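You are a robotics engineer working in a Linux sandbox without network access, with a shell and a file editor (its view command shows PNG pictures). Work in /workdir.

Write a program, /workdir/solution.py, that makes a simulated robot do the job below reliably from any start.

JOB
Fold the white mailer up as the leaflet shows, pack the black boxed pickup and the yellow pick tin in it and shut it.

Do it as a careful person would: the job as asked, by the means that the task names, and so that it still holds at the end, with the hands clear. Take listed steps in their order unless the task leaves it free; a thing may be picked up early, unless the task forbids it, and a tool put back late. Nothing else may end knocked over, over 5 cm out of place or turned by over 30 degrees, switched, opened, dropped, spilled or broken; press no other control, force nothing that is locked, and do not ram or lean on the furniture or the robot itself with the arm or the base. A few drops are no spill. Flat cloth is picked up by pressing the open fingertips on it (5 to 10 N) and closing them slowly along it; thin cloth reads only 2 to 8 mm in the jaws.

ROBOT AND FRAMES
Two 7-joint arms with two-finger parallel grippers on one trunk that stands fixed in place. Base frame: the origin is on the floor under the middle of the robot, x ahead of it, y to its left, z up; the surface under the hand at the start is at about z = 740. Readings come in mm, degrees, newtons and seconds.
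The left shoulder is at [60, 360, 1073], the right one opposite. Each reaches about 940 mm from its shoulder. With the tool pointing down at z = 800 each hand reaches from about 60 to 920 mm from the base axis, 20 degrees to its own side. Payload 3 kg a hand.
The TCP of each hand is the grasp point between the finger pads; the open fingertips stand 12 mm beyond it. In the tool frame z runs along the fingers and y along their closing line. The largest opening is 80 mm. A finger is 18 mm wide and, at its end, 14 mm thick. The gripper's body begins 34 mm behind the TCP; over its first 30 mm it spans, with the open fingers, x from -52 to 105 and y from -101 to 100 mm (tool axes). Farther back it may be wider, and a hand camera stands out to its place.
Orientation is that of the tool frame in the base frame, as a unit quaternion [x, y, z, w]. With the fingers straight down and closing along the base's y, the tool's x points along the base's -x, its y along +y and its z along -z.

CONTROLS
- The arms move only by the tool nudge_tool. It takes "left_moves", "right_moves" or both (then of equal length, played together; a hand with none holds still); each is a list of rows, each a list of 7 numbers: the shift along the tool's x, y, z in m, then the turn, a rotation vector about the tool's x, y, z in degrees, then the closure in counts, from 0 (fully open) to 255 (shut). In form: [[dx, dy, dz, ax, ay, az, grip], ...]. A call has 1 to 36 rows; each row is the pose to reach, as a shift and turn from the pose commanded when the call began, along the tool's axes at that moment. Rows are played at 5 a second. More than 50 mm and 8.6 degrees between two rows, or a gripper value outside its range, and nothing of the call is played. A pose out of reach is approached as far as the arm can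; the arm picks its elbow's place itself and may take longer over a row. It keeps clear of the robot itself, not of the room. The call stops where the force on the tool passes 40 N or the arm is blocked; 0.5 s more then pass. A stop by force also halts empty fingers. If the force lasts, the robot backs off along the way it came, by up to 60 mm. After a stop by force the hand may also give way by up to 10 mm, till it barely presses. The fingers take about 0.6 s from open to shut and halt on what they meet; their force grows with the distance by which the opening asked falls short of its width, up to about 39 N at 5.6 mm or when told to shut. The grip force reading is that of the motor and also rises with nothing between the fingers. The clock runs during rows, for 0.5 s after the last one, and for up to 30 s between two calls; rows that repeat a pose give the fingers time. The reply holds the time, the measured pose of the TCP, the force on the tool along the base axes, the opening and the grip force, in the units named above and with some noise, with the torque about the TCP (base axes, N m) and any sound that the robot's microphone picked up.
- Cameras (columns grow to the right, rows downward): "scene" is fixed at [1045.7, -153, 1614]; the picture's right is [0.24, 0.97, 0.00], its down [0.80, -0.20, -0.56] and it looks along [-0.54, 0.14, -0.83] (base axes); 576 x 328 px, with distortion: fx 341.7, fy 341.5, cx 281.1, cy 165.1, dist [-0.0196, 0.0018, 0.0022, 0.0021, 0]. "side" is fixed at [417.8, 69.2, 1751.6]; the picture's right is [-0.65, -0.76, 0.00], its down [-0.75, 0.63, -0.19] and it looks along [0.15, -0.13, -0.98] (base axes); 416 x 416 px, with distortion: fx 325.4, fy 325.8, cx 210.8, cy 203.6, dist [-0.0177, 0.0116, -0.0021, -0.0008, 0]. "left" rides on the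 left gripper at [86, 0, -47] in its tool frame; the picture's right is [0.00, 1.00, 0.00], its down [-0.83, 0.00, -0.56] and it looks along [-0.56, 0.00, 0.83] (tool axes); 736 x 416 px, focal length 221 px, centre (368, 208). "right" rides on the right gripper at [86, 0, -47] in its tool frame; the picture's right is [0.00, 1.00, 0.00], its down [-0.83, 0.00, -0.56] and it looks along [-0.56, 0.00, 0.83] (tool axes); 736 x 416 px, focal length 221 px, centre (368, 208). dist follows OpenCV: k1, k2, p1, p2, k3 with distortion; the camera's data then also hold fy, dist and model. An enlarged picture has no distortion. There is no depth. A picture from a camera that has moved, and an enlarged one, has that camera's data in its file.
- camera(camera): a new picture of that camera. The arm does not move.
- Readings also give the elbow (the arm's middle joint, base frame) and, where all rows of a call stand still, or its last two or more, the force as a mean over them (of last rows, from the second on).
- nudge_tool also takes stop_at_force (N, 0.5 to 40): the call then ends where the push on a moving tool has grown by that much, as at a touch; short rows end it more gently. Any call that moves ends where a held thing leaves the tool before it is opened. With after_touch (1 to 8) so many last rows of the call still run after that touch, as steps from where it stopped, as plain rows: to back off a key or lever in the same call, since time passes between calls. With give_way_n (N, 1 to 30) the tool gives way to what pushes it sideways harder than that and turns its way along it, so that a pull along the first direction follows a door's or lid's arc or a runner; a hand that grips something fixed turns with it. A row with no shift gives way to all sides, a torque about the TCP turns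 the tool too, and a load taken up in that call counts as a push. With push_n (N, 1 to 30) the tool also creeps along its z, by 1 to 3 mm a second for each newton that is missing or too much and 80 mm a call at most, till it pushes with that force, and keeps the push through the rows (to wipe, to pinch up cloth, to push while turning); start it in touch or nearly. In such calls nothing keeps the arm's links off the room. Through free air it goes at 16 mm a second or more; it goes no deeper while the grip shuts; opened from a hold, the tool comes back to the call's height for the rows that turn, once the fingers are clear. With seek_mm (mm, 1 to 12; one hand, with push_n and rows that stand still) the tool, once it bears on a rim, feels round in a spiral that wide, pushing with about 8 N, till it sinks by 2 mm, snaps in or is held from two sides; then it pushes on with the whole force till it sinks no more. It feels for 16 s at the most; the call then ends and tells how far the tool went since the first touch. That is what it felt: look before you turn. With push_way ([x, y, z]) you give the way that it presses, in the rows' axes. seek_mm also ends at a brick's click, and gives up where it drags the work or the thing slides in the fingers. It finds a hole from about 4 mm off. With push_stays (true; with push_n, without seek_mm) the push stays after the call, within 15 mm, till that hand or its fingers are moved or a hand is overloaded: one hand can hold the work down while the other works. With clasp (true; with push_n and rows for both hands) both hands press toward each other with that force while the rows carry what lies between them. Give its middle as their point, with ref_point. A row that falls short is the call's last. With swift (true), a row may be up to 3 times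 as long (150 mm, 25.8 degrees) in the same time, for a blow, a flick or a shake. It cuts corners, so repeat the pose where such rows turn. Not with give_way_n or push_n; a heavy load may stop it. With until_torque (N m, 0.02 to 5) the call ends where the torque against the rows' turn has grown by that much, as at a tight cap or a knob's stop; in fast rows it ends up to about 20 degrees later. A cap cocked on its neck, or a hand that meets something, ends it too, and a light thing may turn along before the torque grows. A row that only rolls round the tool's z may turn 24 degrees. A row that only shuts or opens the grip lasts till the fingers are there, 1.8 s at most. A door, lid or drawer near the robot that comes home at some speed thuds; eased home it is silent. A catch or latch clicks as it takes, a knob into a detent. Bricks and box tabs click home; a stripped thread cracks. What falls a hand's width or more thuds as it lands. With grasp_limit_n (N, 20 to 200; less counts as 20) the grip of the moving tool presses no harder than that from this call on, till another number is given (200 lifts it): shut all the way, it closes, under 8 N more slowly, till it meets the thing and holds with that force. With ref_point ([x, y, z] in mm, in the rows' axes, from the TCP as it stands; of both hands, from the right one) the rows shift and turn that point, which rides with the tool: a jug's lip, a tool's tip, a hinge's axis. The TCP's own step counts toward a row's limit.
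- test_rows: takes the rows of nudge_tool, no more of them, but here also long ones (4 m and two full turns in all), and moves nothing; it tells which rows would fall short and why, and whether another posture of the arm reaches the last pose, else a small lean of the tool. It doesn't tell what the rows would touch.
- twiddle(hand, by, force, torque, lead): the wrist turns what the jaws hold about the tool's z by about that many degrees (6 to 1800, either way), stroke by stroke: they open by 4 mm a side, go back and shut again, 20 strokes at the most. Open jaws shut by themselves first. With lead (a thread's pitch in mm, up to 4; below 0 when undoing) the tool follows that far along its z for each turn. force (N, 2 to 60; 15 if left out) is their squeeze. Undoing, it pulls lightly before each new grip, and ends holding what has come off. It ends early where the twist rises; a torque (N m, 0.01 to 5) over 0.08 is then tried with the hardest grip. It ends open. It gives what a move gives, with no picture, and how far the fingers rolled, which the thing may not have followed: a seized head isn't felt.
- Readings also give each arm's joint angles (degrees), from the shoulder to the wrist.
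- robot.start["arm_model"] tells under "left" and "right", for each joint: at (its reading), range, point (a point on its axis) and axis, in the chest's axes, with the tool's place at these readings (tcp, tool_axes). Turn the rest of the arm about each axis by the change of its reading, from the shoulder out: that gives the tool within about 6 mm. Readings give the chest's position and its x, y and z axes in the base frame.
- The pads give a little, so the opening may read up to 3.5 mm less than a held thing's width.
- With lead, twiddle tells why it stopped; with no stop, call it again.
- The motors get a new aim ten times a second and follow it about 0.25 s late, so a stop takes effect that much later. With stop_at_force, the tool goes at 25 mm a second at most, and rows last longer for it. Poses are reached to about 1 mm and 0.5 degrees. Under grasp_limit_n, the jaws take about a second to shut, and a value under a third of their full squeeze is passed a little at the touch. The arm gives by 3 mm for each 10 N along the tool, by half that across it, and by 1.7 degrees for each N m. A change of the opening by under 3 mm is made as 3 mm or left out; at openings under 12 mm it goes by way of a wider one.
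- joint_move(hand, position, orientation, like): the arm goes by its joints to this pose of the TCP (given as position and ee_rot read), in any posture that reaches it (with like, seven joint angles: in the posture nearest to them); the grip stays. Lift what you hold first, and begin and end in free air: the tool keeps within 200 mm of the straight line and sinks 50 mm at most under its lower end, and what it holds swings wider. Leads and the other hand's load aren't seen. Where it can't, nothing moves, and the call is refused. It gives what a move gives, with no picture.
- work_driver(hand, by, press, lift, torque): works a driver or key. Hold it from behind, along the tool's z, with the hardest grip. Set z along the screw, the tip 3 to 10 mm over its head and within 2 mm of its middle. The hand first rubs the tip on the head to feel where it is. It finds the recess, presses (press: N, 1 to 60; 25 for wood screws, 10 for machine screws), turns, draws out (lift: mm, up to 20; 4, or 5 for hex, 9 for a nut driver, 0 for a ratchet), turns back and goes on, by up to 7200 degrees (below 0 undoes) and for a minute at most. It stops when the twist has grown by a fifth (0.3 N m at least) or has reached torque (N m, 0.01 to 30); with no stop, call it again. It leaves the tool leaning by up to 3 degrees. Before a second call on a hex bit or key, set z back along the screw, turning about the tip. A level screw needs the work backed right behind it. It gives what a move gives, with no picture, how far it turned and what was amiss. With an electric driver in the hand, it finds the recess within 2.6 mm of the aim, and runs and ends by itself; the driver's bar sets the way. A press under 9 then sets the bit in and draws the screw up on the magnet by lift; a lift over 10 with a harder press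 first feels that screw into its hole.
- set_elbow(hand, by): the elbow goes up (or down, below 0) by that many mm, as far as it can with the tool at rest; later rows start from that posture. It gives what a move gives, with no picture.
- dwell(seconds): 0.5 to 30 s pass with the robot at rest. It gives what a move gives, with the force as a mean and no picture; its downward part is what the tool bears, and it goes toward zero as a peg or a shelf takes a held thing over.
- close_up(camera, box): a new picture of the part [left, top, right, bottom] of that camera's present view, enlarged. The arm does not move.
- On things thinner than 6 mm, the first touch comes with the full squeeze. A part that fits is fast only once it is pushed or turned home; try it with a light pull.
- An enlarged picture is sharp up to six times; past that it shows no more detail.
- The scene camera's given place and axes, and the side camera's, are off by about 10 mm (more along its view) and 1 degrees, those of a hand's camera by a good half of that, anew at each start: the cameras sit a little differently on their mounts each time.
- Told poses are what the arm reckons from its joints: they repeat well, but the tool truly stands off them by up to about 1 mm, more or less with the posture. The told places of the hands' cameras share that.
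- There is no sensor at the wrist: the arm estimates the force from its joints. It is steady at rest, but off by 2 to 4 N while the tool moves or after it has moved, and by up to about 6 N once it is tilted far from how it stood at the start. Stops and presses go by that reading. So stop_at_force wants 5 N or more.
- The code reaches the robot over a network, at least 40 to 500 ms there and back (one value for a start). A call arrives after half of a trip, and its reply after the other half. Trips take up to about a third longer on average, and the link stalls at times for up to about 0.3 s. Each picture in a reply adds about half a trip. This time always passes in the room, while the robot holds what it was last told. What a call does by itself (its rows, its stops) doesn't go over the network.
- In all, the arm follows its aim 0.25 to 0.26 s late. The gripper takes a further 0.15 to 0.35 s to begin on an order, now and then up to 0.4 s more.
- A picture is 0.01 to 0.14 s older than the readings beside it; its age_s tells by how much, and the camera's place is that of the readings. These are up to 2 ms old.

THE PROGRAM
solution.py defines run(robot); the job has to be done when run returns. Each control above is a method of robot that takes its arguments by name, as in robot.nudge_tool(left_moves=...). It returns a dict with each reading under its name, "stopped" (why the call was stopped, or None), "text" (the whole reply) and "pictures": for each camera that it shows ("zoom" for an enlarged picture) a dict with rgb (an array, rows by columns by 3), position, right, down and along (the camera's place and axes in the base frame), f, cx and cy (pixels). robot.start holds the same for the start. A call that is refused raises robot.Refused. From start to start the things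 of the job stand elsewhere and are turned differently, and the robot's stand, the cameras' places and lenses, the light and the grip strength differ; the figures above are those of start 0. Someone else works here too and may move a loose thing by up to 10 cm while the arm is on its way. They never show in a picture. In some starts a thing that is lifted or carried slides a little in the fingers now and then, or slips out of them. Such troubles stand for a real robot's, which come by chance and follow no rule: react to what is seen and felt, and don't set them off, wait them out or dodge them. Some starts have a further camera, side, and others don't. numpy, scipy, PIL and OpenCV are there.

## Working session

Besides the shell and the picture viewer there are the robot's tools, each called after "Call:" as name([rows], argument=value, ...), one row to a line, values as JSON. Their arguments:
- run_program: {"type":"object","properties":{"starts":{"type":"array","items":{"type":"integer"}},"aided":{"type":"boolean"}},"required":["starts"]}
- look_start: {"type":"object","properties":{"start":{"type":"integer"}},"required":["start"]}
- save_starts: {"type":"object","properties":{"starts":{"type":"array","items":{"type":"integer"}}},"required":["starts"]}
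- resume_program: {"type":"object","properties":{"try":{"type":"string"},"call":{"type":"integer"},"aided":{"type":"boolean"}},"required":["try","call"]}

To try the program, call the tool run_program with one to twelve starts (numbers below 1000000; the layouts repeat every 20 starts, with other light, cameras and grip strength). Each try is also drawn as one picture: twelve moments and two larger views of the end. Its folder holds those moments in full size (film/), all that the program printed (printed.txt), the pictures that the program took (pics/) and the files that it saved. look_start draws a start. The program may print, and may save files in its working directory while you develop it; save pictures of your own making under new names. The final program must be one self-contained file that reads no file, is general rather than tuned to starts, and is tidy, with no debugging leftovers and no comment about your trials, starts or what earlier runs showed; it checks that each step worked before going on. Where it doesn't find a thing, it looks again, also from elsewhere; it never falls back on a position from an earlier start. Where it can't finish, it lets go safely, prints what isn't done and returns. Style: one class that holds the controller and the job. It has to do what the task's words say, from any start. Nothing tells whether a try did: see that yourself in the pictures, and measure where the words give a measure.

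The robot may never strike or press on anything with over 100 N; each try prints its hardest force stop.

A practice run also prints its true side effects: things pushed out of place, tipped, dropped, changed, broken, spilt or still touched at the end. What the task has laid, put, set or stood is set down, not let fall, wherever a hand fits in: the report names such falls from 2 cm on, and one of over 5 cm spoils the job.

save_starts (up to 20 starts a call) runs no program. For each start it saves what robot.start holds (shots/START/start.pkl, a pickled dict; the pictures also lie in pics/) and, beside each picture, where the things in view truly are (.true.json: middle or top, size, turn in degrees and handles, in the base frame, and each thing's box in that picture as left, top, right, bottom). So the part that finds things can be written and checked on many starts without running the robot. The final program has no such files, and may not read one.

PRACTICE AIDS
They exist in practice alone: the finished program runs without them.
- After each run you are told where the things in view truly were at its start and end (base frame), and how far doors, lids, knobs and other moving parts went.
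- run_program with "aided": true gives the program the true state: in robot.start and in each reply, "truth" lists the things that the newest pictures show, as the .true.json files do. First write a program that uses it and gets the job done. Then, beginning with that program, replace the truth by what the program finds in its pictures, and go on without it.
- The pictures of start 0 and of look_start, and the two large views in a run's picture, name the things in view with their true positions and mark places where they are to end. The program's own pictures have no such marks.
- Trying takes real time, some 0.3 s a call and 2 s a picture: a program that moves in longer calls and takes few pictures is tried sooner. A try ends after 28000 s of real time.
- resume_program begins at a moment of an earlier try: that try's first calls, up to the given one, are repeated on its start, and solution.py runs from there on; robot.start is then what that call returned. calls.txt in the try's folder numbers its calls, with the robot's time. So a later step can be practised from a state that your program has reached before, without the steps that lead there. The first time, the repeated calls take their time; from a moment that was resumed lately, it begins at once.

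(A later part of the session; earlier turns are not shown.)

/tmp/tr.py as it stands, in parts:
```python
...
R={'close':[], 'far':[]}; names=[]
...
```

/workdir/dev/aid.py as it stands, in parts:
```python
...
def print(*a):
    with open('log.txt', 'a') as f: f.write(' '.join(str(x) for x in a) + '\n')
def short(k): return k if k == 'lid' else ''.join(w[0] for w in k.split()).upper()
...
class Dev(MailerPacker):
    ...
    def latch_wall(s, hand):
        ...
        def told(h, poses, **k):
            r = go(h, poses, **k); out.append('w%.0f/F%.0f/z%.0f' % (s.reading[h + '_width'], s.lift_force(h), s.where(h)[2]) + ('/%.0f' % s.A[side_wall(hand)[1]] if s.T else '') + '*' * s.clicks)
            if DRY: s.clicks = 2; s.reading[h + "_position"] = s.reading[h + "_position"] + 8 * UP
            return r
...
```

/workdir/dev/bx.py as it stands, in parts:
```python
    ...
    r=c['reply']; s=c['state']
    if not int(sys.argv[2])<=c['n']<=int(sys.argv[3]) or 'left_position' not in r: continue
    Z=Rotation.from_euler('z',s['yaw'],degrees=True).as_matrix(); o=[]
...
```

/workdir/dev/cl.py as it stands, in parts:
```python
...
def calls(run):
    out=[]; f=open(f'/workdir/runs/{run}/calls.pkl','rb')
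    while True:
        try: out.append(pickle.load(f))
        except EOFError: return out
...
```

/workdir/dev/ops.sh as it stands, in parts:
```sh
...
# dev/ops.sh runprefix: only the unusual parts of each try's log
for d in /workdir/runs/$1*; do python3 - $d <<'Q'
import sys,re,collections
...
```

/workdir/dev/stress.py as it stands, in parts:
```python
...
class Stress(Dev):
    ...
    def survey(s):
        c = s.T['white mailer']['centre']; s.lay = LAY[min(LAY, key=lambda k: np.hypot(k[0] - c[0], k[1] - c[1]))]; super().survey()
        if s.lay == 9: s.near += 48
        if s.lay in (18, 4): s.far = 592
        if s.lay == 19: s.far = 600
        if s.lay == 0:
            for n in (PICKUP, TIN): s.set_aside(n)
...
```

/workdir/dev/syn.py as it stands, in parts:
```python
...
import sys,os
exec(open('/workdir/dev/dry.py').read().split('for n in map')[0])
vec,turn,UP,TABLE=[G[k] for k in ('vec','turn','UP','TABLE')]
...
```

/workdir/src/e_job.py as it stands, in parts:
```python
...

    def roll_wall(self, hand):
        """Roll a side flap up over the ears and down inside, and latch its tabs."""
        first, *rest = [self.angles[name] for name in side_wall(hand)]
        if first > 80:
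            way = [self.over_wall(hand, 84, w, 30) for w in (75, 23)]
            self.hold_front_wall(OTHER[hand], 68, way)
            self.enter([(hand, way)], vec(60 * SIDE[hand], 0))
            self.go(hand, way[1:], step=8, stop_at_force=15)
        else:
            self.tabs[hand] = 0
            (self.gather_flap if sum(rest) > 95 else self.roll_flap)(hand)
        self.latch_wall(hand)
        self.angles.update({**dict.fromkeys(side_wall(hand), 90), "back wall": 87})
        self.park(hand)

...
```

```bash
cd /workdir && export PYTHONPATH=dev:$PYTHONPATH; cat > dev/rl.py <<'E'
"python3 dev/rl.py prefix...: the roll stroke calls of all runs"
import sys,glob; sys.path.insert(0,'/workdir/dev'); from cl import *
for pre in sys.argv[1:]:
  for d in sorted(glob.glob('/workdir/runs/'+pre+'*')):
    run=d.split('/')[-1]
    try: C=calls(run)
    except FileNotFoundError: continue
    for i,c in enumerate(C):
        for hand in ('left','right'):
            m=c['kw'].get(hand+'_moves')
            if c['op']=='roll_wall' and m and len(m)==36 and 'left_position' in c['reply']:
                o=[]
                for cc in C[i-1:i+4]:
                    r=cc['reply']; s=cc['state']
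                    if hand+'_moves' not in cc['kw']: continue
                    Z=Rotation.from_euler('z',s['yaw'],degrees=True).as_matrix(); R=Rotation.from_quat(r[hand+'_ee_rot']).as_matrix()
                    p=(np.array(r[hand+'_position'])+R[:,2]*11.6-s['origin'])@Z
                    T={short(t['name'].replace('white mailer ','')):t.get('now') for t in r.get('truth') or []}; H=hand[0].upper()
                    o.append('%3.0f,%3.0f F%2.0f %s'%(abs(p[0]),p[2],r[hand+'_force'][2],'/'.join('%3.0f'%T[H+k] if T.get(H+k) is not None else '  -' for k in ('OW','WT','IW'))))
                if i and len(C[i-1]['kw'].get(hand+'_moves') or [])!=36: print(run[:3],run[9:].ljust(3),hand[0],' | '.join(o))
E
python3 dev/rl.py 105_ 106_ 108_
```

```text
105 41  l 228,  2 F-0   0/ -1/ 14 | 134,102 F 2  56/ 13/ 55 |  89, 52 F 3  90/ 11/104 |  94, 35 F 1  87/ 10/127 |  84, 24 F 4  90/ 21/136
105 41  r 229,  3 F 2   0/ -1/ 14 | 134,102 F 2  58/ 14/ 53 |  89, 52 F 2  90/ 11/102 |  94, 36 F 2  86/ 10/125 |  84, 24 F 4  90/ 16/138
105 42  l 228,  2 F 1   0/ -1/ 13 | 134,102 F 2  58/ 13/ 53 |  89, 52 F 2  90/ 11/104 |  94, 35 F 3  87/ 10/126 |  84, 25 F 4  90/ 22/136
105 42  r 229,  2 F-2   0/ -1/ 13 | 134,102 F-1  60/ 14/ 49 |  89, 52 F-0  90/ 11/104 |  94, 35 F 1  87/ 10/127 |  84, 24 F 1  90/ 18/138
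105 43  l 229,  2 F 3   0/ -1/ 14 | 134,102 F 0  58/ 13/ 53 |  89, 53 F 3  90/ 11/103 |  94, 35 F 3  87/ 10/126 |  84, 25 F 4  90/ 18/137
105 43  r 228,  2 F 3   0/ -1/ 13 | 134,102 F 3  59/ 13/ 51 |  89, 51 F 4  90/ 11/105 |  93, 37 F 4  87/ 10/126 |  84, 24 F 5  90/ 20/137
105 45  l 228,  2 F 1   0/ -1/ 14 | 134,102 F 2  58/ 14/ 51 |  89, 52 F 4  90/ 11/103 |  94, 35 F 3  87/ 10/127 |  84, 24 F 4  90/ 18/137
105 45  r 229,  2 F 1   0/ -1/ 13 | 134,102 F 1  58/ 13/ 52 |  89, 52 F 3  90/ 11/105 |  94, 35 F-0  87/ 10/127 |  84, 24 F 3  90/ 18/138
105 46  l 229,  2 F 0   0/ -1/ 12 | 135,102 F 3  57/ 14/ 52 |  89, 53 F 4  90/ 11/103 |  94, 36 F 2  87/ 10/126 |  84, 25 F 4  90/ 18/138
105 46  r 228,  2 F 1   0/ -1/ 13 | 134,102 F 1  58/ 13/ 51 |  89, 52 F 5  90/ 11/103 |  94, 35 F 4  87/ 10/127 |  84, 24 F 4  90/ 18/138
105 47  l 228,  2 F 1   0/ -1/ 13 | 134,102 F 1  57/ 14/ 52 |  89, 52 F 3  90/ 11/105 |  94, 36 F 1  87/ 10/127 |  84, 24 F 3  90/ 21/136
105 47  r 229,  2 F 1   0/ -1/ 14 | 134,102 F 1  59/ 14/ 51 |  89, 52 F 2  90/ 11/103 |  94, 35 F 2  87/ 10/126 |  84, 24 F 4  90/ 18/138
105 48  l 228,  2 F 0   0/ -1/ 14 | 134,102 F-0  58/ 13/ 54 |  89, 52 F 3  90/ 11/104 |  94, 35 F 2  87/ 10/127 |  84, 24 F 3  90/ 17/138
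105 48  r 228,  2 F 2   0/ -1/ 13 | 134,102 F 1  58/ 13/ 52 |  89, 51 F 3  90/ 11/104 |  94, 35 F 3  87/ 10/128 |  84, 24 F 4  90/ 20/137
105 51  l 229,  3 F 2   0/ -1/ 14 | 134,101 F 1  57/ 14/ 53 |  89, 52 F 4  90/ 11/105 |  94, 35 F 4  87/ 10/128 |  84, 24 F 5  90/ 19/137
105 51  r 228,  3 F 0   0/ -1/ 14 | 134,102 F 1  59/ 13/ 52 |  89, 51 F 2  90/ 11/104 |  93, 37 F 2  86/ 10/124 |  84, 24 F 5  90/ 18/138
105 55  l 228,  2 F 1   0/ -1/ 13 | 134,102 F 2  58/ 14/ 51 |  89, 52 F 2  90/ 11/104 |  94, 35 F 3  87/ 10/126 |  84, 24 F 3  90/ 19/137
105 55  r 228,  3 F 2   0/ -1/ 14 | 134,102 F 2  60/ 14/ 49 |  88, 53 F 4  90/ 12/102 |  95, 35 F 4  87/ 10/126 |  84, 24 F 4  90/ 18/138
105 56  l 229,  2 F 1   0/ -1/ 13 | 134,102 F 0  58/ 13/ 53 |  89, 52 F 2  90/ 11/102 |  94, 35 F 1  86/ 10/125 |  84, 25 F 2  90/ 16/138
105 56  r 228,  2 F-1   0/ -1/ 14 | 133,101 F 1  56/ 14/ 54 |  88, 51 F-0  90/ 11/106 |  94, 35 F 0  88/ 10/129 |  83, 24 F 3  90/ 22/136
105 57  l 228,  2 F 2   0/ -1/ 13 | 134,102 F 2  58/ 13/ 54 |  90, 52 F 4  89/ 11/106 |  94, 35 F 3  87/ 10/128 |  84, 25 F 4  90/ 20/136
105 57  r 228,  2 F-1   0/ -1/ 13 | 134,102 F-1  57/ 14/ 53 |  89, 52 F-0  90/ 11/105 |  94, 35 F 1  87/ 10/127 |  83, 24 F 2  90/ 20/137
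105 59  l 228,  2 F 2   0/ -1/ 13 | 134,102 F-0  57/ 14/ 53 |  89, 52 F 3  90/ 11/104 |  94, 36 F 2  87/ 10/126 |  84, 25 F 5  90/ 20/136
105 59  r 229,  2 F-1   0/ -1/ 13 | 134,102 F 1  59/ 13/ 52 |  89, 52 F 1  90/ 11/104 |  94, 35 F-0  87/ 10/127 |  84, 24 F 2  90/ 18/138
106 60  l 228,  2 F 1   0/ -1/ 14 | 134,102 F 1  56/ 14/ 54 |  89, 51 F 2  90/ 11/106 |  93, 36 F 1  87/ 10/127 |  84, 24 F 3  90/ 22/136
106 60  r 229,  2 F 3   0/ -1/ 13 | 134,102 F 2  58/ 14/ 51 |  89, 52 F 3  90/ 11/103 |  94, 36 F 4  86/ 10/125 |  84, 24 F 5  90/ 15/139
106 61  l 228,  3 F 2   0/ -1/ 13 | 134,102 F 1  58/ 14/ 52 |  89, 52 F 2  90/ 11/103 |  94, 36 F 2  87/ 10/126 |  84, 24 F 6  90/ 19/137
106 61  r 229,  2 F 1   0/ -1/ 13 | 135,102 F 3  57/ 14/ 52 |  89, 52 F 2  90/ 11/103 |  94, 36 F 2  86/ 10/126 |  84, 24 F 4  90/ 20/137
106 64  l 229,  2 F 1   0/ -1/ 14 | 134,102 F 3  58/ 14/ 52 |  89, 52 F 3  90/ 11/103 |  94, 35 F 2  87/ 10/126 |  84, 25 F 4  90/ 17/138
106 64  r 229,  2 F 1   0/ -1/ 14 | 134,102 F 1  57/ 14/ 53 |  89, 52 F 1  90/ 11/103 |  94, 35 F 1  87/ 10/127 |  84, 25 F 5  90/ 18/138
106 69  l 229,  2 F 0   0/ -1/ 13 | 134,102 F 0  60/ 13/ 50 |  89, 52 F 3  90/ 11/104 |  94, 35 F 2  87/ 10/126 |  84, 24 F 4  90/ 16/138
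106 69  r 228,  2 F-0   0/ -1/ 13 | 134,102 F 0  59/ 14/ 51 |  89, 53 F 1  90/ 11/104 |  94, 35 F 2  87/ 10/128 |  84, 25 F 4  90/ 18/138
106 70  l 228,  2 F 1   0/ -1/ 14 | 134,102 F 0  58/ 14/ 52 |  89, 53 F 1  90/ 11/104 |  93, 35 F 2  87/ 10/126 |  84, 24 F 4  90/ 20/136
106 70  r 228,  3 F 3   0/ -1/ 14 | 134,101 F 1  56/ 13/ 56 |  89, 52 F 4  90/ 11/104 |  94, 35 F 1  87/ 10/127 |  84, 24 F 6  90/ 21/136
106 71  l 228,  2 F 2   0/ -1/ 14 | 134,101 F 4  56/ 14/ 54 |  89, 52 F 3  90/ 11/103 |  94, 35 F 3  87/ 10/127 |  84, 25 F 6  90/ 18/138
106 71  r 229,  2 F-2   0/ -1/ 14 | 135,102 F-2  57/ 14/ 52 |  89, 52 F-1  90/ 11/103 |  94, 35 F-1  87/ 10/127 |  84, 24 F 0  90/ 18/138
106 72  l 229,  2 F 0   0/ -1/ 14 | 135,102 F-0  58/ 14/ 52 |  90, 53 F-1  90/ 11/103 |  94, 35 F 0  87/ 10/127 |  84, 24 F 2  90/ 18/137
106 72  r 228,  2 F 2   0/ -1/ 14 | 134,102 F 2  58/ 14/ 52 |  88, 52 F 3  90/ 11/104 |  94, 35 F 3  87/ 10/127 |  84, 24 F 5  90/ 21/136
106 73  l 229,  2 F-0   0/ -1/ 14 | 134,102 F-0  58/ 14/ 53 |  89, 52 F 2  90/ 11/103 |  94, 35 F 2  87/ 10/126 |  84, 24 F 2  90/ 18/137
106 73  r 228,  3 F 1   0/ -1/ 14 | 134,102 F 1  57/ 14/ 54 |  89, 52 F 4  90/ 11/104 |  94, 35 F 2  87/ 10/127 |  84, 24 F 4  90/ 20/137
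106 74  l 229,  2 F-1   0/ -1/ 14 | 134,102 F-0  57/ 13/ 54 |  89, 52 F 1  90/ 11/104 |  94, 35 F-1  87/ 10/127 |  85, 25 F 1  90/ 20/136
106 74  r 229,  3 F 2   0/ -1/ 14 | 134,102 F 1  58/ 13/ 53 |  89, 52 F 2  90/ 11/104 |  94, 35 F 3  87/ 10/126 |  84, 24 F 4  90/ 20/137
106 76  l 230,  2 F 3   0/ -1/ 14 | 134,102 F 3  59/ 13/ 52 |  89, 52 F 2  90/ 11/103 |  94, 35 F 4  87/ 10/126 |  84, 25 F 4  90/ 15/139
106 76  r 228,  2 F 2   0/ -1/ 14 | 134,102 F-0  56/ 13/ 55 |  89, 52 F 2  90/ 11/104 |  93, 35 F 2  87/ 10/127 |  84, 25 F 4  90/ 20/137
106 78  l 229,  2 F 2   0/ -1/ 14 | 134,102 F 3  57/ 14/ 53 |  88, 53 F 5  90/ 11/102 |  93, 36 F 6  86/ 10/125 |  84, 24 F 7  90/ 18/137
106 78  r 228,  2 F 3   0/ -1/ 13 | 134,102 F 2  58/ 13/ 52 |  89, 52 F 4  90/ 11/105 |  93, 35 F 3  87/ 10/127 |  84, 24 F 5  90/ 20/137
106 79  l 228,  2 F 3   0/ -1/ 14 | 134,102 F 1  56/ 13/ 55 |  89, 52 F 2  90/ 11/104 |  94, 35 F 3  87/ 10/127 |  84, 25 F 5  90/ 20/136
106 79  r 228,  3 F 2   0/ -1/ 14 | 134,101 F 2  58/ 14/ 54 |  89, 52 F 3  90/ 11/104 |  93, 37 F 2  86/ 10/124 |  84, 24 F 4  90/ 19/137
108 100 l 229,  2 F 1   0/ -1/ 12 | 135,102 F 1  57/ 13/ 54 |  89, 52 F 3  90/ 11/103 |  94, 36 F 2  86/ 10/125 |  84, 24 F 5  90/ 19/137
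108 100 r 229,  2 F 3   0/ -1/ 14 | 134,102 F 3  59/ 13/ 51 |  88, 52 F 5  90/ 11/104 |  94, 35 F 5  87/ 10/127 |  83, 24 F 6  90/ 18/138
108 101 l 229,  2 F 1   0/ -1/ 13 | 135,102 F 2  61/ 14/ 48 |  88, 52 F 1  90/ 11/102 |  94, 35 F 1  86/ 10/125 |  84, 24 F 3  90/ 15/138
108 101 r 228,  2 F-1   0/ -1/ 13 | 134,103 F 1  57/ 14/ 52 |  89, 52 F 2  90/ 11/104 |  94, 35 F 1  87/ 10/127 |  84, 25 F 3  90/ 21/136
108 102 l 229,  2 F 3   0/ -1/ 14 | 135,102 F 0  58/ 13/ 53 |  89, 52 F 2  90/ 11/103 |  94, 35 F 2  87/ 10/127 |  83, 24 F 4  90/ 18/138
108 102 r 229,  2 F 1   0/ -1/ 14 | 134,102 F 0  57/ 14/ 53 |  89, 52 F 3  90/ 11/104 |  94, 35 F 3  87/ 10/127 |  84, 24 F 4  90/ 19/137
108 103 l 228,  2 F 2   0/ -1/ 13 | 134,102 F 2  59/ 13/ 51 |  89, 52 F 4  90/ 11/104 |  94, 35 F 3  87/ 10/127 |  83, 24 F 5  90/ 19/137
108 103 r 229,  2 F 2   0/ -1/ 13 | 134,102 F 2  59/ 13/ 52 |  89, 52 F 0  90/ 11/103 |  94, 35 F-1  87/ 10/126 |  84, 24 F 4  90/ 16/139
108 105 l 229,  2 F-1   0/ -1/ 14 | 134,102 F 0  58/ 13/ 53 |  89, 52 F-0  90/ 11/104 |  94, 35 F 2  88/ 10/126 |  85, 25 F 2  90/ 22/134
108 105 r 227,  2 F 1   0/ -1/ 12 | 134,102 F 1  51/ 14/ 57 |  89, 52 F 4  79/ 11/110 |  88, 47 F34  80/  5/118 |  74, 41 F 4  87/  8/128
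108 105 r 163, 82 F 1  42/  1/ 68 |  90, 61 F 3  72/  6/110 |  82, 51 F 8  75/  5/114 |  83, 62 F-2  67/  5/107 | 292,111 F 1   -/  -/109
108 106 l 228,  2 F 0   0/ -1/ 14 | 134,102 F 1  56/ 14/ 55 |  89, 52 F 4  90/ 11/104 |  94, 35 F 1  87/ 10/128 |  84, 25 F 4  90/ 22/135
108 106 r 228,  2 F 1   0/ -1/ 14 | 134,102 F 1  59/ 13/ 53 |  89, 52 F 1  90/ 11/103 |  95, 35 F 1  87/ 10/127 |  85, 25 F 3  90/ 18/138
108 107 l 228,  2 F 2   0/ -1/ 14 | 134,102 F 2  56/ 13/ 54 |  89, 52 F 3  90/ 11/105 |  94, 35 F 4  88/ 10/128 |  84, 25 F 6  90/ 21/136
108 107 r 228,  2 F 1   0/ -1/ 14 | 134,102 F 2  59/ 13/ 53 |  89, 52 F 2  90/ 11/103 |  94, 35 F 1  87/ 10/126 |  84, 24 F 3  90/ 17/138
108 108 l 229,  2 F-0   0/ -1/ 14 | 134,102 F-1  58/ 13/ 54 |  89, 52 F 0  90/ 11/102 |  94, 35 F-0  86/ 10/125 |  84, 25 F-0  90/ 17/138
108 108 r 228,  3 F 2   0/ -1/ 14 | 134,102 F 2  56/ 14/ 55 |  89, 52 F 2  90/ 11/105 |  94, 35 F 4  87/ 10/127 |  84, 24 F 4  90/ 21/136
108 109 l 228,  2 F 2   0/ -1/ 14 | 134,102 F 1  58/ 14/ 52 |  89, 52 F 1  90/ 11/104 |  94, 35 F 3  87/ 10/126 |  84, 25 F 4  90/ 19/137
108 109 r 228,  2 F 2   0/ -1/ 13 | 134,102 F 2  56/ 14/ 53 |  89, 52 F 4  90/ 11/105 |  94, 35 F 3  87/ 10/128 |  84, 25 F 6  90/ 21/136
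108 111 l 229,  2 F 1   0/ -1/ 13 | 134,102 F 1  58/ 14/ 52 |  89, 52 F 0  90/ 11/103 |  94, 35 F-0  87/ 10/126 |  84, 25 F 2  90/ 18/138
108 111 r 229,  2 F 0   0/ -1/ 13 | 134,101 F 1  57/ 14/ 54 |  89, 52 F-0  90/ 11/104 |  94, 35 F 2  87/ 10/127 |  84, 24 F 3  90/ 20/137
108 118 l 229,  2 F 2   0/ -1/ 13 | 134,102 F 3  57/ 14/ 54 |  89, 52 F 3  90/ 11/104 |  94, 35 F 2  87/ 10/127 |  84, 24 F 3  90/ 19/137
108 118 r 229,  2 F 0   0/ -1/ 14 | 134,102 F 1  58/ 13/ 52 |  89, 52 F 5  90/ 11/104 |  94, 35 F 1  87/ 10/128 |  84, 24 F 4  90/ 19/137
```

```bash
cd /workdir && export PYTHONPATH=dev:$PYTHONPATH; cat > dev/rl2.py <<'E'
import sys,glob; sys.path.insert(0,'/workdir/dev'); from cl import *
rows=[]
for pre in sys.argv[1:]:
  for d in sorted(glob.glob('/workdir/runs/'+pre+'*')):
    run=d.split('/')[-1]
    try: C=calls(run)
    except FileNotFoundError: continue
    A={}; H=[]
    for c in C:
        A={**A,**{short(t['name'].replace('white mailer ','')):t['now'] for t in c['reply'].get('truth') or [] if 'now' in t}}
        m=[t for t in c['reply'].get('truth') or [] if t['name']=='white mailer']
        if m: A['m']=m[0]
        H.append(A)
    for i,c in enumerate(C):
        for hand in ('right',):
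            m=c['kw'].get(hand+'_moves'); h=hand[0].upper()
            if c['op']=='roll_wall' and m and len(m)==36 and len(C[i-1]['kw'].get(hand+'_moves') or [])!=36:
                s=c['state']
                print(run[:3],run[9:].ljust(3),hand[0],' | '.join('OW%3.0f BE%5.1f FE%5.1f BW%5.1f FW%5.1f'%tuple(a[k] for k in (h+'OW',h+'BE',h+'FE','BW','FW')) for a in H[i-1:i+2]), (np.array(H[i-1]['m']['centre'])-s['origin'])[:2], '%.1f'%(H[i-1]['m']['yaw']-s['yaw']))
E
python3 dev/rl2.py 105_ 106_ 108_
```

```text
105 41  r OW  0 BE 84.3 FE 89.7 BW 88.5 FW 90.2 | OW 58 BE 86.2 FE 89.7 BW 88.5 FW 90.0 | OW 90 BE 89.9 FE 89.9 BW 88.5 FW 89.9 [-0.7 -1.4] 0.2
105 42  r OW  0 BE 85.2 FE 88.9 BW 88.9 FW 90.2 | OW 60 BE 86.6 FE 88.9 BW 88.9 FW 90.2 | OW 90 BE 89.9 FE 89.9 BW 88.9 FW 90.1 [-0.9  0.4] 0.6
105 43  r OW  0 BE 83.5 FE 87.8 BW 88.7 FW 90.2 | OW 59 BE 86.3 FE 87.8 BW 88.7 FW 90.0 | OW 90 BE 89.8 FE 89.8 BW 88.7 FW 90.1 [-0.7  1. ] 0.0
105 45  r OW  0 BE 84.5 FE 88.8 BW 89.1 FW 90.0 | OW 58 BE 86.5 FE 88.8 BW 89.1 FW 90.0 | OW 90 BE 89.6 FE 89.6 BW 89.1 FW 89.8 [-0.6  0.2] -0.3
105 46  r OW  0 BE 84.4 FE 88.0 BW 89.2 FW 90.3 | OW 58 BE 86.6 FE 88.0 BW 89.2 FW 90.1 | OW 90 BE 90.0 FE 90.0 BW 89.2 FW 90.0 [-0.5 -0.1] 0.2
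105 47  r OW  0 BE 84.5 FE 89.8 BW 89.2 FW 90.3 | OW 59 BE 86.7 FE 89.8 BW 89.2 FW 90.3 | OW 90 BE 90.0 FE 90.0 BW 89.2 FW 90.3 [-0.5 -0.3] 0.5
105 48  r OW  0 BE 84.6 FE 87.2 BW 88.2 FW 90.1 | OW 58 BE 86.0 FE 87.2 BW 88.2 FW 90.0 | OW 90 BE 89.9 FE 89.9 BW 88.2 FW 89.9 [-0.5  0.2] -0.1
105 51  r OW  0 BE 84.4 FE 88.4 BW 88.6 FW 90.0 | OW 59 BE 86.3 FE 88.4 BW 88.6 FW 90.0 | OW 90 BE 89.9 FE 89.9 BW 88.6 FW 89.9 [-0.5  0.9] 0.5
105 55  r OW  0 BE 84.6 FE 89.1 BW 89.2 FW 90.2 | OW 60 BE 86.8 FE 89.0 BW 89.2 FW 90.2 | OW 90 BE 89.8 FE 89.8 BW 89.2 FW 90.0 [ 0.2 -0.3] -0.0
105 56  r OW  0 BE 83.6 FE 87.7 BW 88.8 FW 90.2 | OW 56 BE 86.1 FE 87.7 BW 88.8 FW 90.0 | OW 90 BE 89.8 FE 89.8 BW 88.8 FW 89.9 [0.2 2.2] -0.2
105 57  r OW  0 BE 84.3 FE 88.9 BW 89.4 FW 90.2 | OW 57 BE 86.6 FE 88.9 BW 89.4 FW 90.0 | OW 90 BE 89.5 FE 89.5 BW 89.4 FW 89.9 [0.2 1. ] 0.7
105 59  r OW  0 BE 84.6 FE 88.9 BW 88.1 FW 90.3 | OW 59 BE 86.1 FE 88.9 BW 88.1 FW 90.3 | OW 90 BE 89.8 FE 89.8 BW 88.1 FW 90.2 [-0.3 -0.4] 0.4
106 60  r OW  0 BE 83.6 FE 88.6 BW 88.2 FW 90.4 | OW 58 BE 86.0 FE 88.6 BW 88.2 FW 90.2 | OW 90 BE 89.9 FE 89.9 BW 88.2 FW 90.2 [-0.9 -0.3] 0.6
106 61  r OW  0 BE 84.6 FE 87.8 BW 88.3 FW 90.3 | OW 57 BE 85.9 FE 87.7 BW 88.3 FW 90.2 | OW 90 BE 89.8 FE 89.8 BW 88.3 FW 90.2 [-1.1  0.2] -0.0
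106 64  r OW  0 BE 83.5 FE 87.6 BW 89.0 FW 90.1 | OW 57 BE 86.3 FE 87.6 BW 89.0 FW 90.0 | OW 90 BE 90.0 FE 90.0 BW 89.0 FW 90.0 [-0.6  0.6] 0.1
106 69  r OW  0 BE 83.6 FE 89.3 BW 88.9 FW 90.2 | OW 59 BE 86.5 FE 89.3 BW 88.9 FW 90.1 | OW 90 BE 89.5 FE 89.5 BW 88.9 FW 90.0 [-0.7  1.4] 0.7
106 70  r OW  0 BE 84.5 FE 88.8 BW 88.7 FW 90.2 | OW 56 BE 86.0 FE 88.8 BW 88.7 FW 90.1 | OW 90 BE 89.5 FE 89.5 BW 88.7 FW 90.0 [0.9 0.2] 0.4
106 71  r OW  0 BE 84.2 FE 88.3 BW 89.1 FW 90.3 | OW 57 BE 86.4 FE 88.2 BW 89.1 FW 90.1 | OW 90 BE 89.8 FE 89.8 BW 89.1 FW 90.2 [-0.4  0.5] 0.3
106 72  r OW  0 BE 84.3 FE 88.5 BW 89.2 FW 90.4 | OW 58 BE 86.6 FE 88.5 BW 89.2 FW 90.2 | OW 90 BE 89.9 FE 89.9 BW 89.2 FW 90.1 [-0.3  1.2] -0.1
106 73  r OW  0 BE 84.5 FE 87.4 BW 89.1 FW 90.3 | OW 57 BE 86.4 FE 87.4 BW 89.1 FW 90.1 | OW 90 BE 89.7 FE 89.7 BW 89.1 FW 90.1 [-0.1  0.7] 0.1
106 74  r OW  0 BE 83.1 FE 88.5 BW 88.9 FW 90.2 | OW 58 BE 86.4 FE 88.5 BW 88.9 FW 90.0 | OW 90 BE 89.6 FE 89.6 BW 88.9 FW 89.9 [0.1 0. ] 0.1
106 76  r OW  0 BE 84.1 FE 88.0 BW 88.6 FW 90.1 | OW 56 BE 85.9 FE 88.0 BW 88.6 FW 90.1 | OW 90 BE 89.9 FE 89.9 BW 88.6 FW 90.0 [-0.6  0.9] 0.0
106 78  r OW  0 BE 83.6 FE 87.6 BW 88.3 FW 90.1 | OW 58 BE 86.0 FE 87.6 BW 88.3 FW 90.0 | OW 90 BE 89.8 FE 89.8 BW 88.3 FW 90.0 [-1.8  1.1] -0.5
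106 79  r OW  0 BE 85.1 FE 88.2 BW 88.8 FW 90.2 | OW 58 BE 86.4 FE 88.2 BW 88.8 FW 90.0 | OW 90 BE 89.8 FE 89.8 BW 88.8 FW 89.8 [-0.3 -0.5] -0.2
108 100 r OW  0 BE 83.7 FE 89.3 BW 89.2 FW 90.0 | OW 59 BE 86.7 FE 89.3 BW 89.2 FW 89.9 | OW 90 BE 89.9 FE 89.9 BW 89.2 FW 89.9 [-0.6  0. ] 0.2
108 101 r OW  0 BE 83.2 FE 87.7 BW 88.8 FW 90.1 | OW 57 BE 86.2 FE 87.7 BW 88.8 FW 90.1 | OW 90 BE 89.9 FE 89.8 BW 88.8 FW 90.1 [-1.7  1.5] 0.0
108 102 r OW  0 BE 83.7 FE 89.3 BW 88.6 FW 90.3 | OW 57 BE 86.0 FE 89.3 BW 88.6 FW 90.0 | OW 90 BE 89.9 FE 89.9 BW 88.6 FW 89.9 [ 0.6 -0. ] 0.6
108 103 r OW  0 BE 85.1 FE 88.4 BW 89.1 FW 90.1 | OW 59 BE 86.6 FE 88.4 BW 89.1 FW 90.1 | OW 90 BE 89.9 FE 89.9 BW 89.1 FW 90.1 [-0.8  0.1] 0.4
108 105 r OW  0 BE 82.9 FE 88.6 BW 88.1 FW 90.2 | OW 51 BE 84.8 FE 88.6 BW 88.1 FW 90.1 | OW 79 BE 88.2 FE 88.7 BW 88.1 FW 89.9 [-1.2  5.2] 0.4
108 105 r OW 42 BE 84.1 FE 87.9 BW 88.7 FW 90.7 | OW 72 BE 86.5 FE 87.9 BW 88.7 FW 89.4 | OW 75 BE 93.1 FE 88.5 BW 88.7 FW 89.1 [-1.3  4.5] -0.3
108 106 r OW  0 BE 83.7 FE 89.5 BW 88.3 FW 90.1 | OW 59 BE 86.1 FE 89.5 BW 88.3 FW 89.9 | OW 90 BE 89.9 FE 89.9 BW 88.3 FW 89.8 [ 0.8 -0. ] 0.5
108 107 r OW  0 BE 85.3 FE 89.2 BW 88.7 FW 90.2 | OW 59 BE 86.4 FE 89.2 BW 88.7 FW 90.1 | OW 90 BE 90.0 FE 90.0 BW 88.7 FW 90.0 [-0.4 -0.1] -0.1
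108 108 r OW  0 BE 82.6 FE 88.7 BW 89.3 FW 90.3 | OW 56 BE 86.3 FE 88.7 BW 89.3 FW 90.0 | OW 90 BE 89.5 FE 89.5 BW 89.3 FW 90.0 [-1.3  1.2] -0.3
108 109 r OW  0 BE 84.9 FE 88.3 BW 88.1 FW 90.2 | OW 56 BE 85.6 FE 88.3 BW 88.1 FW 90.1 | OW 90 BE 89.8 FE 89.8 BW 88.1 FW 90.0 [-0.2  2.1] 0.2
108 111 r OW  0 BE 84.4 FE 88.9 BW 89.3 FW 90.1 | OW 57 BE 86.5 FE 88.9 BW 89.3 FW 89.8 | OW 90 BE 90.0 FE 90.0 BW 89.3 FW 89.7 [-0.2  0.3] 0.3
108 118 r OW  0 BE 83.3 FE 88.1 BW 89.4 FW 90.1 | OW 58 BE 86.7 FE 88.1 BW 89.4 FW 89.9 | OW 90 BE 89.7 FE 89.7 BW 89.4 FW 89.9 [-0.7  0.9] 0.1
```

```bash
cd /workdir && cat src/a_geometry.py | sed -n 1,200p
```

```text
"""Fold the white mailer, pack the boxed pickup and the pick tin in it, and shut it.

Every step follows one pattern: look, work, let go, look again, and repeat the
work if the pictures do not show its result.  Looking fits a hinged model of the
mailer to the pictures of the two hand cameras.

Lengths are in mm, angles in degrees and forces in N.  The box frame has its
origin on the table under the middle of the mailer's base, u to the robot's
right, v toward the lid and w up.  A pose is (position, rotation, jaw opening).
"""
from functools import lru_cache, partial

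import cv2
import numpy as np
from numpy import interp
from scipy.spatial.transform import Rotation

HANDS = ("left", "right")
OTHER = {"left": "right", "right": "left"}
SIDE = {"left": -1, "right": 1}
UP = np.array([0.0, 0.0, 1.0])
TABLE = 740.0
CARD = 2.7
PICKUP, TIN = "pickup", "pick tin"
ITEM_SIZE = {PICKUP: (88, 40, 18), TIN: (49, 49, 16)}


# ---------------------------------------------------------------- geometry

def vec(x, y, z=0):
    return np.array([x, y, z], float)


def unit(v):
    return v / np.linalg.norm(v, axis=-1, keepdims=True)


def cross(a, b):
    return vec(a[1] * b[2] - a[2] * b[1], a[2] * b[0] - a[0] * b[2], a[0] * b[1] - a[1] * b[0])


def sin(angle):
    return np.sin(np.radians(angle))


def cos(angle):
    return np.cos(np.radians(angle))


def turn(axis, angle):
    return cv2.Rodrigues(axis * np.radians(angle))[0]


def rotvec(rotation):
    return Rotation.from_matrix(rotation).as_rotvec(degrees=True)


def lean(toward, angle):
    """The rotation that tips the vertical toward a level unit vector."""
    return turn(cross(UP, toward), angle)


def downward(x_axis):
    """The tool's rotation with the fingers down and the camera toward x_axis."""
    return np.column_stack([x_axis, cross(-UP, x_axis), -UP])


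def blend(a, b, fractions):
    """Positions and rotations at fractions of the way from pose a to pose b."""
    change = rotvec(a[1].T @ b[1])
    return [(a[0] + (b[0] - a[0]) * f, a[1] @ turn(change, f)) for f in fractions]


def fractions(a, b, step, turn_step):
    """Even fractions that cut the way from pose a to pose b into small enough steps."""
    count = max(np.linalg.norm(b[0] - a[0]) / step, np.linalg.norm(rotvec(a[1].T @ b[1])) / turn_step)
    count = max(1, int(np.ceil(count - 1e-6)))
    return np.arange(1, count + 1) / count


def span(start, end, step):
    """Values from start to end, both included, at most step apart."""
    return np.linspace(start, end, int(abs(end - start) / step) + 2)


def box_distance(boxes, points):
    """The least signed distance from points to boxes, given as (low, high) for x, y and z."""
    if not len(points):
        return np.inf
    return box_distances(boxes, points).min()


def box_distances(boxes, points):
    d = np.maximum(boxes[:, ::2] - points[:, None], points[:, None] - boxes[:, 1::2])
    return (np.linalg.norm(np.maximum(d, 0), axis=2) + np.minimum(d.max(2), 0)).min(1)


# ---------------------------------------------------------------- the hands

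TIP = vec(0, 0, 11.6)
HALF_FINGER, FINGER = 8.7, 13.5
CAMERA = vec(86, 0, -47)
GRIP = {PICKUP: vec(0, -8), TIN: vec(0, 0)}  # where an item is gripped, from its middle
GRIP_ATTITUDE = lean(vec(0, -1), 8) @ downward(vec(0, -1))
HAND_BODY = np.array([
    [-20, 20, -103, 103, -100, -34], [-32, 32, -100, 100, -112, -85], [-53, -20, -18, 18, -82, -42],
    [72, 112, -15, 15, -82, -46], [20, 72, -10, 10, -95, -70],
    [-40, 40, -40, 40, -260, -100], [-25, 25, 40, 90, -155, -115]], float)


def hand_boxes(opening):
    """The hand as boxes in the tool frame."""
    y = opening / 2
    return np.vstack([HAND_BODY, [
        [-10, 10, y, y + 22, -34, -10], [-10, 10, -y - 22, -y, -34, -10],
        [-HALF_FINGER, HALF_FINGER, y, y + FINGER, -10, TIP[2]],
        [-HALF_FINGER, HALF_FINGER, -y - FINGER, -y, -10, TIP[2]]]])


@lru_cache(maxsize=None)
def hand_points(opening):
    """Points along the edges of the hand's boxes, for a whole number of mm of opening."""
    points = []
    for box in hand_boxes(opening):
        grid = np.meshgrid(*[span(box[2 * i], box[2 * i + 1], 18) for i in range(3)])
        grid = np.stack(grid, -1).reshape(-1, 3)
        points.append(grid[(np.isclose(grid, box[::2]) | np.isclose(grid, box[1::2])).sum(1) >= 2])
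    return np.vstack(points)


def hand_height(position, rotation, opening):
    """Height of the hand's lowest point over the table."""
    return (hand_points(round(opening)) @ rotation[2]).min() + position[2] - TABLE


def leading_corner(rotation, direction):
    """The point of the shut fingertips (tool frame) that leads along a direction."""
    d = np.clip(30 * rotation.T @ direction, -1, 1)
    return TIP + vec(HALF_FINGER * d[0], FINGER * d[1])


# ---------------------------------------------------------------- the arms

JOINT_RANGE = np.array([[-164, 164], [-99, 99], [-164, 164], [35, 174], [-164, 164], [-33, 179], [-209, 119]])
JOINT_POINTS = np.array([[0, 0, 0], [0, 0, 0], [0, 0, 316], [82.5, 0, 316], [0, 0, 700], [0, 0, 700], [-88, 0, 807]])
SHOULDER = {hand: vec(60, -360 * SIDE[hand], 1073) for hand in HANDS}
LINK_BALLS = [  # joint that carries them, first and last middle on the left arm, number, radius
    (3, (82.5, 0, 316), (0, 0, 407), 3, 60), (4, (0, 0, 407), (0, 0, 487), 3, 55),
    (4, (0, -60, 527), (0, -85, 700), 6, 45), (5, (0, 0, 700), (-88, 0, 700), 3, 52),
    (5, (-88, 0, 662), (-88, 0, 727), 2, 45), (6, (-88, 0, 757), (-88, 0, 797), 2, 45)]
BALL_MIDDLES = {hand: [(joint, np.linspace(a, b, n) * [1, -SIDE[hand], 1]) for joint, a, b, n, _ in LINK_BALLS]
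                for hand in HANDS}
BALL_RADIUS = np.concatenate([[radius] * n for *_, n, radius in LINK_BALLS])
FOREARM = 12  # so many of the balls make up the forearm


def arm_frames(hand, joints):
    """Tool position and rotation, the joints' points and axes, and the links' frames."""
    rotation, shift = np.eye(3), SHOULDER[hand]
    points, axes, links = [], [], []
    for i, (point, angle) in enumerate(zip(JOINT_POINTS, joints)):
        axis = vec(0, 1) if i % 2 else SIDE[hand] * UP
        points.append(rotation @ point + shift)
        axes.append(rotation @ axis)
        rotation = rotation @ turn(axis, angle)
        shift = points[-1] - rotation @ point
        links.append((rotation, shift))
    return rotation @ vec(-88, 0, 907) + shift, rotation, np.array(points), np.array(axes), links


def arm_shape(hand, joints):
    """Tool position and rotation, and the middles of the balls that stand for the links."""
    position, rotation, _, _, links = arm_frames(hand, joints)
    return position, rotation, np.vstack([m @ links[i][0].T + links[i][1] for i, m in BALL_MIDDLES[hand]])


def track(hand, joints, position, rotation):
    """The joint angles after a short move of the tool, with the least change as the robot does it."""
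    for _ in range(3):
        tool, attitude, points, axes, _ = arm_frames(hand, joints)
        error = np.r_[(position - tool) / 1000, 0.3 * cv2.Rodrigues(rotation @ attitude.T)[0].ravel()]
        if np.abs(error).max() < 2e-4:
            break
        jacobian = np.vstack([np.cross(axes, tool - points).T / 1000, 0.3 * axes.T])
        joints = joints + np.degrees(jacobian.T @ np.linalg.solve(jacobian @ jacobian.T + 1e-5 * np.eye(6), error))
    return joints


def joint_slack(joints):
    return np.minimum(joints - JOINT_RANGE[:, 0], JOINT_RANGE[:, 1] - joints).min()


def postures(hand, position, rotation):
    """(joint angles, the elbow's swivel outward) for the postures that reach a pose."""
    side = SIDE[hand]
    reach = position - SHOULDER[hand]
    bearing = np.degrees(np.arctan2(reach[1], reach[0]))
    heading = np.degrees(np.arctan2(-rotation[1, 0], -rotation[0, 0]))
    first = np.array([bearing * side, 20, 0, 125, 0, 35, ((bearing - heading) * side + 225) % 360 - 225])
    start, goal = arm_frames(hand, first)[:2], (position, rotation)
```

```bash
cd /workdir && export PYTHONPATH=dev:$PYTHONPATH; cat > dev/mv.py <<'E'
"python3 dev/mv.py run first last: true mailer place minus estimate per call"
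import sys; sys.path.insert(0,'/workdir/dev'); from cl import *
for c in calls(sys.argv[1]):
    r=c['reply']; s=c['state']
    if not int(sys.argv[2])<=c['n']<=int(sys.argv[3]): continue
    m=[t for t in r.get('truth') or [] if t['name']=='white mailer']
    print(c['n'],c['control'],c['kw'].get('hand',''),[k for k in c['kw'] if 'moves' in k],'est %.1f %.1f %.1f'%(*s['origin'][:2],s['yaw']), m and (m[0]['centre'],m[0]['yaw'],m[0]['tilt']), r.get('time'))
E
python3 dev/mv.py 108_start105 410 441; python3 dev/bx.py 108_start105 419 438 BW lid TF
```

```text
410 nudge_tool  ['left_moves'] est 464.8 -34.6 -90.0 ([464.0, -30.0, 741.0], -89.0, 0) 1132.0
411 nudge_tool  ['left_moves'] est 464.8 -34.6 -90.0 ([464.0, -30.0, 741.0], -89.0, 0) 1133.6
412 nudge_tool  ['left_moves'] est 464.8 -34.6 -90.0 ([464.0, -30.0, 742.0], -89.0, 0) 1135.6
413 nudge_tool  ['left_moves'] est 464.8 -34.6 -90.0 ([465.0, -33.0, 741.0], -90.0, 0) 1138.4
414 nudge_tool  ['left_moves'] est 464.8 -34.6 -90.0 ([465.0, -33.0, 741.0], -90.0, 0) 1141.0
415 nudge_tool  ['left_moves'] est 464.8 -34.6 -90.0 ([465.0, -33.0, 741.0], -90.0, 0) 1142.8
416 nudge_tool  ['left_moves'] est 464.8 -34.6 -90.0 ([465.0, -33.0, 741.0], -90.0, 0) 1144.2
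417 nudge_tool  ['left_moves'] est 464.8 -34.6 -90.0 ([465.0, -33.0, 742.0], -90.0, 0) 1146.6
418 nudge_tool  ['left_moves'] est 464.8 -34.6 -90.0 ([464.0, -33.0, 742.0], -90.0, 0) 1150.3
419 nudge_tool  ['right_moves'] est 464.8 -34.6 -90.0 ([464.0, -33.0, 741.0], -90.0, 0) 1152.1
420 nudge_tool  ['right_moves'] est 464.8 -34.6 -90.0 ([469.0, -36.0, 743.0], -87.0, 1) 1154.3
421 nudge_tool  ['right_moves'] est 464.8 -34.6 -90.0 ([469.0, -36.0, 741.0], -87.0, 0) 1157.8
422 joint_move left [] est 464.8 -34.6 -90.0 ([469.0, -36.0, 741.0], -87.0, 0) 1161.2
423 dwell  [] est 464.8 -34.6 -90.0 ([469.0, -36.0, 741.0], -87.0, 0) 1162.5
424 joint_move right [] est 464.8 -34.6 -90.0 ([469.0, -36.0, 741.0], -87.0, 0) 1166.5
425 dwell  [] est 464.8 -34.6 -90.0 ([469.0, -36.0, 741.0], -87.0, 0) 1167.8
426 close_up  [] est 464.8 -34.6 -90.0 ([469.0, -36.0, 741.0], -87.0, 0) None
427 close_up  [] est 464.8 -34.6 -90.0 ([469.0, -36.0, 741.0], -87.0, 0) None
428 camera  [] est 464.8 -34.6 -90.0 ([469.0, -36.0, 741.0], -87.0, 0) None
429 joint_move left [] est 467.2 -37.2 -87.4 ([469.0, -36.0, 741.0], -87.0, 0) 1173.8
430 nudge_tool  ['left_moves'] est 467.2 -37.2 -87.4 ([472.0, -33.0, 742.0], -90.0, 1) 1177.8
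431 nudge_tool  ['left_moves'] est 467.2 -37.2 -87.4 ([473.0, -33.0, 741.0], -90.0, 0) 1179.8
432 nudge_tool  ['left_moves'] est 467.2 -37.2 -87.4 ([466.0, -32.0, 742.0], -87.0, 0) 1182.2
433 nudge_tool  ['left_moves'] est 467.2 -37.2 -87.4 ([466.0, -32.0, 742.0], -87.0, 0) 1183.6
434 joint_move right [] est 467.2 -37.2 -87.4 ([466.0, -32.0, 742.0], -87.0, 0) 1187.7
435 nudge_tool  ['right_moves'] est 467.2 -37.2 -87.4 ([466.0, -32.0, 742.0], -87.0, 0) 1190.1
436 nudge_tool  ['right_moves'] est 467.2 -37.2 -87.4 ([466.0, -32.0, 742.0], -87.0, 0) 1193.6
437 nudge_tool  ['right_moves'] est 467.2 -37.2 -87.4 ([466.0, -32.0, 742.0], -87.0, 0) 1197.2
438 nudge_tool  ['right_moves'] est 467.2 -37.2 -87.4 ([466.0, -32.0, 742.0], -87.0, 0) 1199.2
439 nudge_tool  ['right_moves'] est 467.2 -37.2 -87.4 ([467.0, -32.0, 742.0], -87.0, 0) 1207.3
440 nudge_tool  ['right_moves'] est 467.2 -37.2 -87.4 ([467.0, -32.0, 741.0], -87.0, 0) 1215.3
441 nudge_tool  ['right_moves'] est 467.2 -37.2 -87.4 ([467.0, -32.0, 741.0], -87.0, 0) 1218.1
419 nudge r [ 67. -54.  32.] w30 F1 464,-33,-90 BW=88 lid=8 lid[ -2.  50. 113.] 
420 nudge r [ 67. -54.  77.] w30 F0 469,-36,-87 lid=8 BW=88 TF=21 lid[ -2.  57. 113.] 
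421 nudge r [300. 151. 109.] w30 F0 469,-36,-87 
422 joint l [-202.  -35.  305.] w22 F-3 469,-36,-87 TF=21 lid=8 lid[ -1.  54. 113.] 
424 joint r [201.  35. 305.] w30 F-0 469,-36,-87 TF=21 lid=8 lid[ -1.  54. 113.] 
429 joint l [-293.  164.  108.] w22 F-1 469,-36,-87 TF=21 lid=8 lid[ -1.  52. 113.] 
430 nudge l [-68. -54.  75.] w36 F-0 472,-33,-90 lid=8 BW=88 TF=21 lid[ -1.  58. 113.] 
431 nudge l [-68. -55.  36.] w36 F-1 473,-33,-90 BW=88 lid=8 TF=21 lid[ -2.  57. 113.] 
432 nudge l [-68. -55.  36.] w3 F-1 466,-32,-87 BW=88 lid=8 TF=21 lid[ -6.  50. 113.] 
433 nudge l [-68. -55.  36.] w3 F10 466,-32,-87 BW=88 lid=8 TF=21 lid[ -6.  50. 113.] 
434 joint r [307. 136. 109.] w30 F0 466,-32,-87 BW=88 lid=8 TF=21 lid[ -6.  50. 113.] 
435 nudge r [178. 125.  75.] w12 F1 466,-32,-87 BW=88 lid=8 lid[ -5.  50. 113.] 
436 nudge r [179.  95.  75.] w12 F2 466,-32,-87 BW=88 
437 nudge r [234.  -3.   2.] w12 F0 466,-32,-87 BW=88 lid=8 lid[ -5.  50. 113.] 
438 nudge r [227.  -3.   2.] w12 F1 466,-32,-87 BW=88 lid=8 lid[ -5.  50. 113.] 
```

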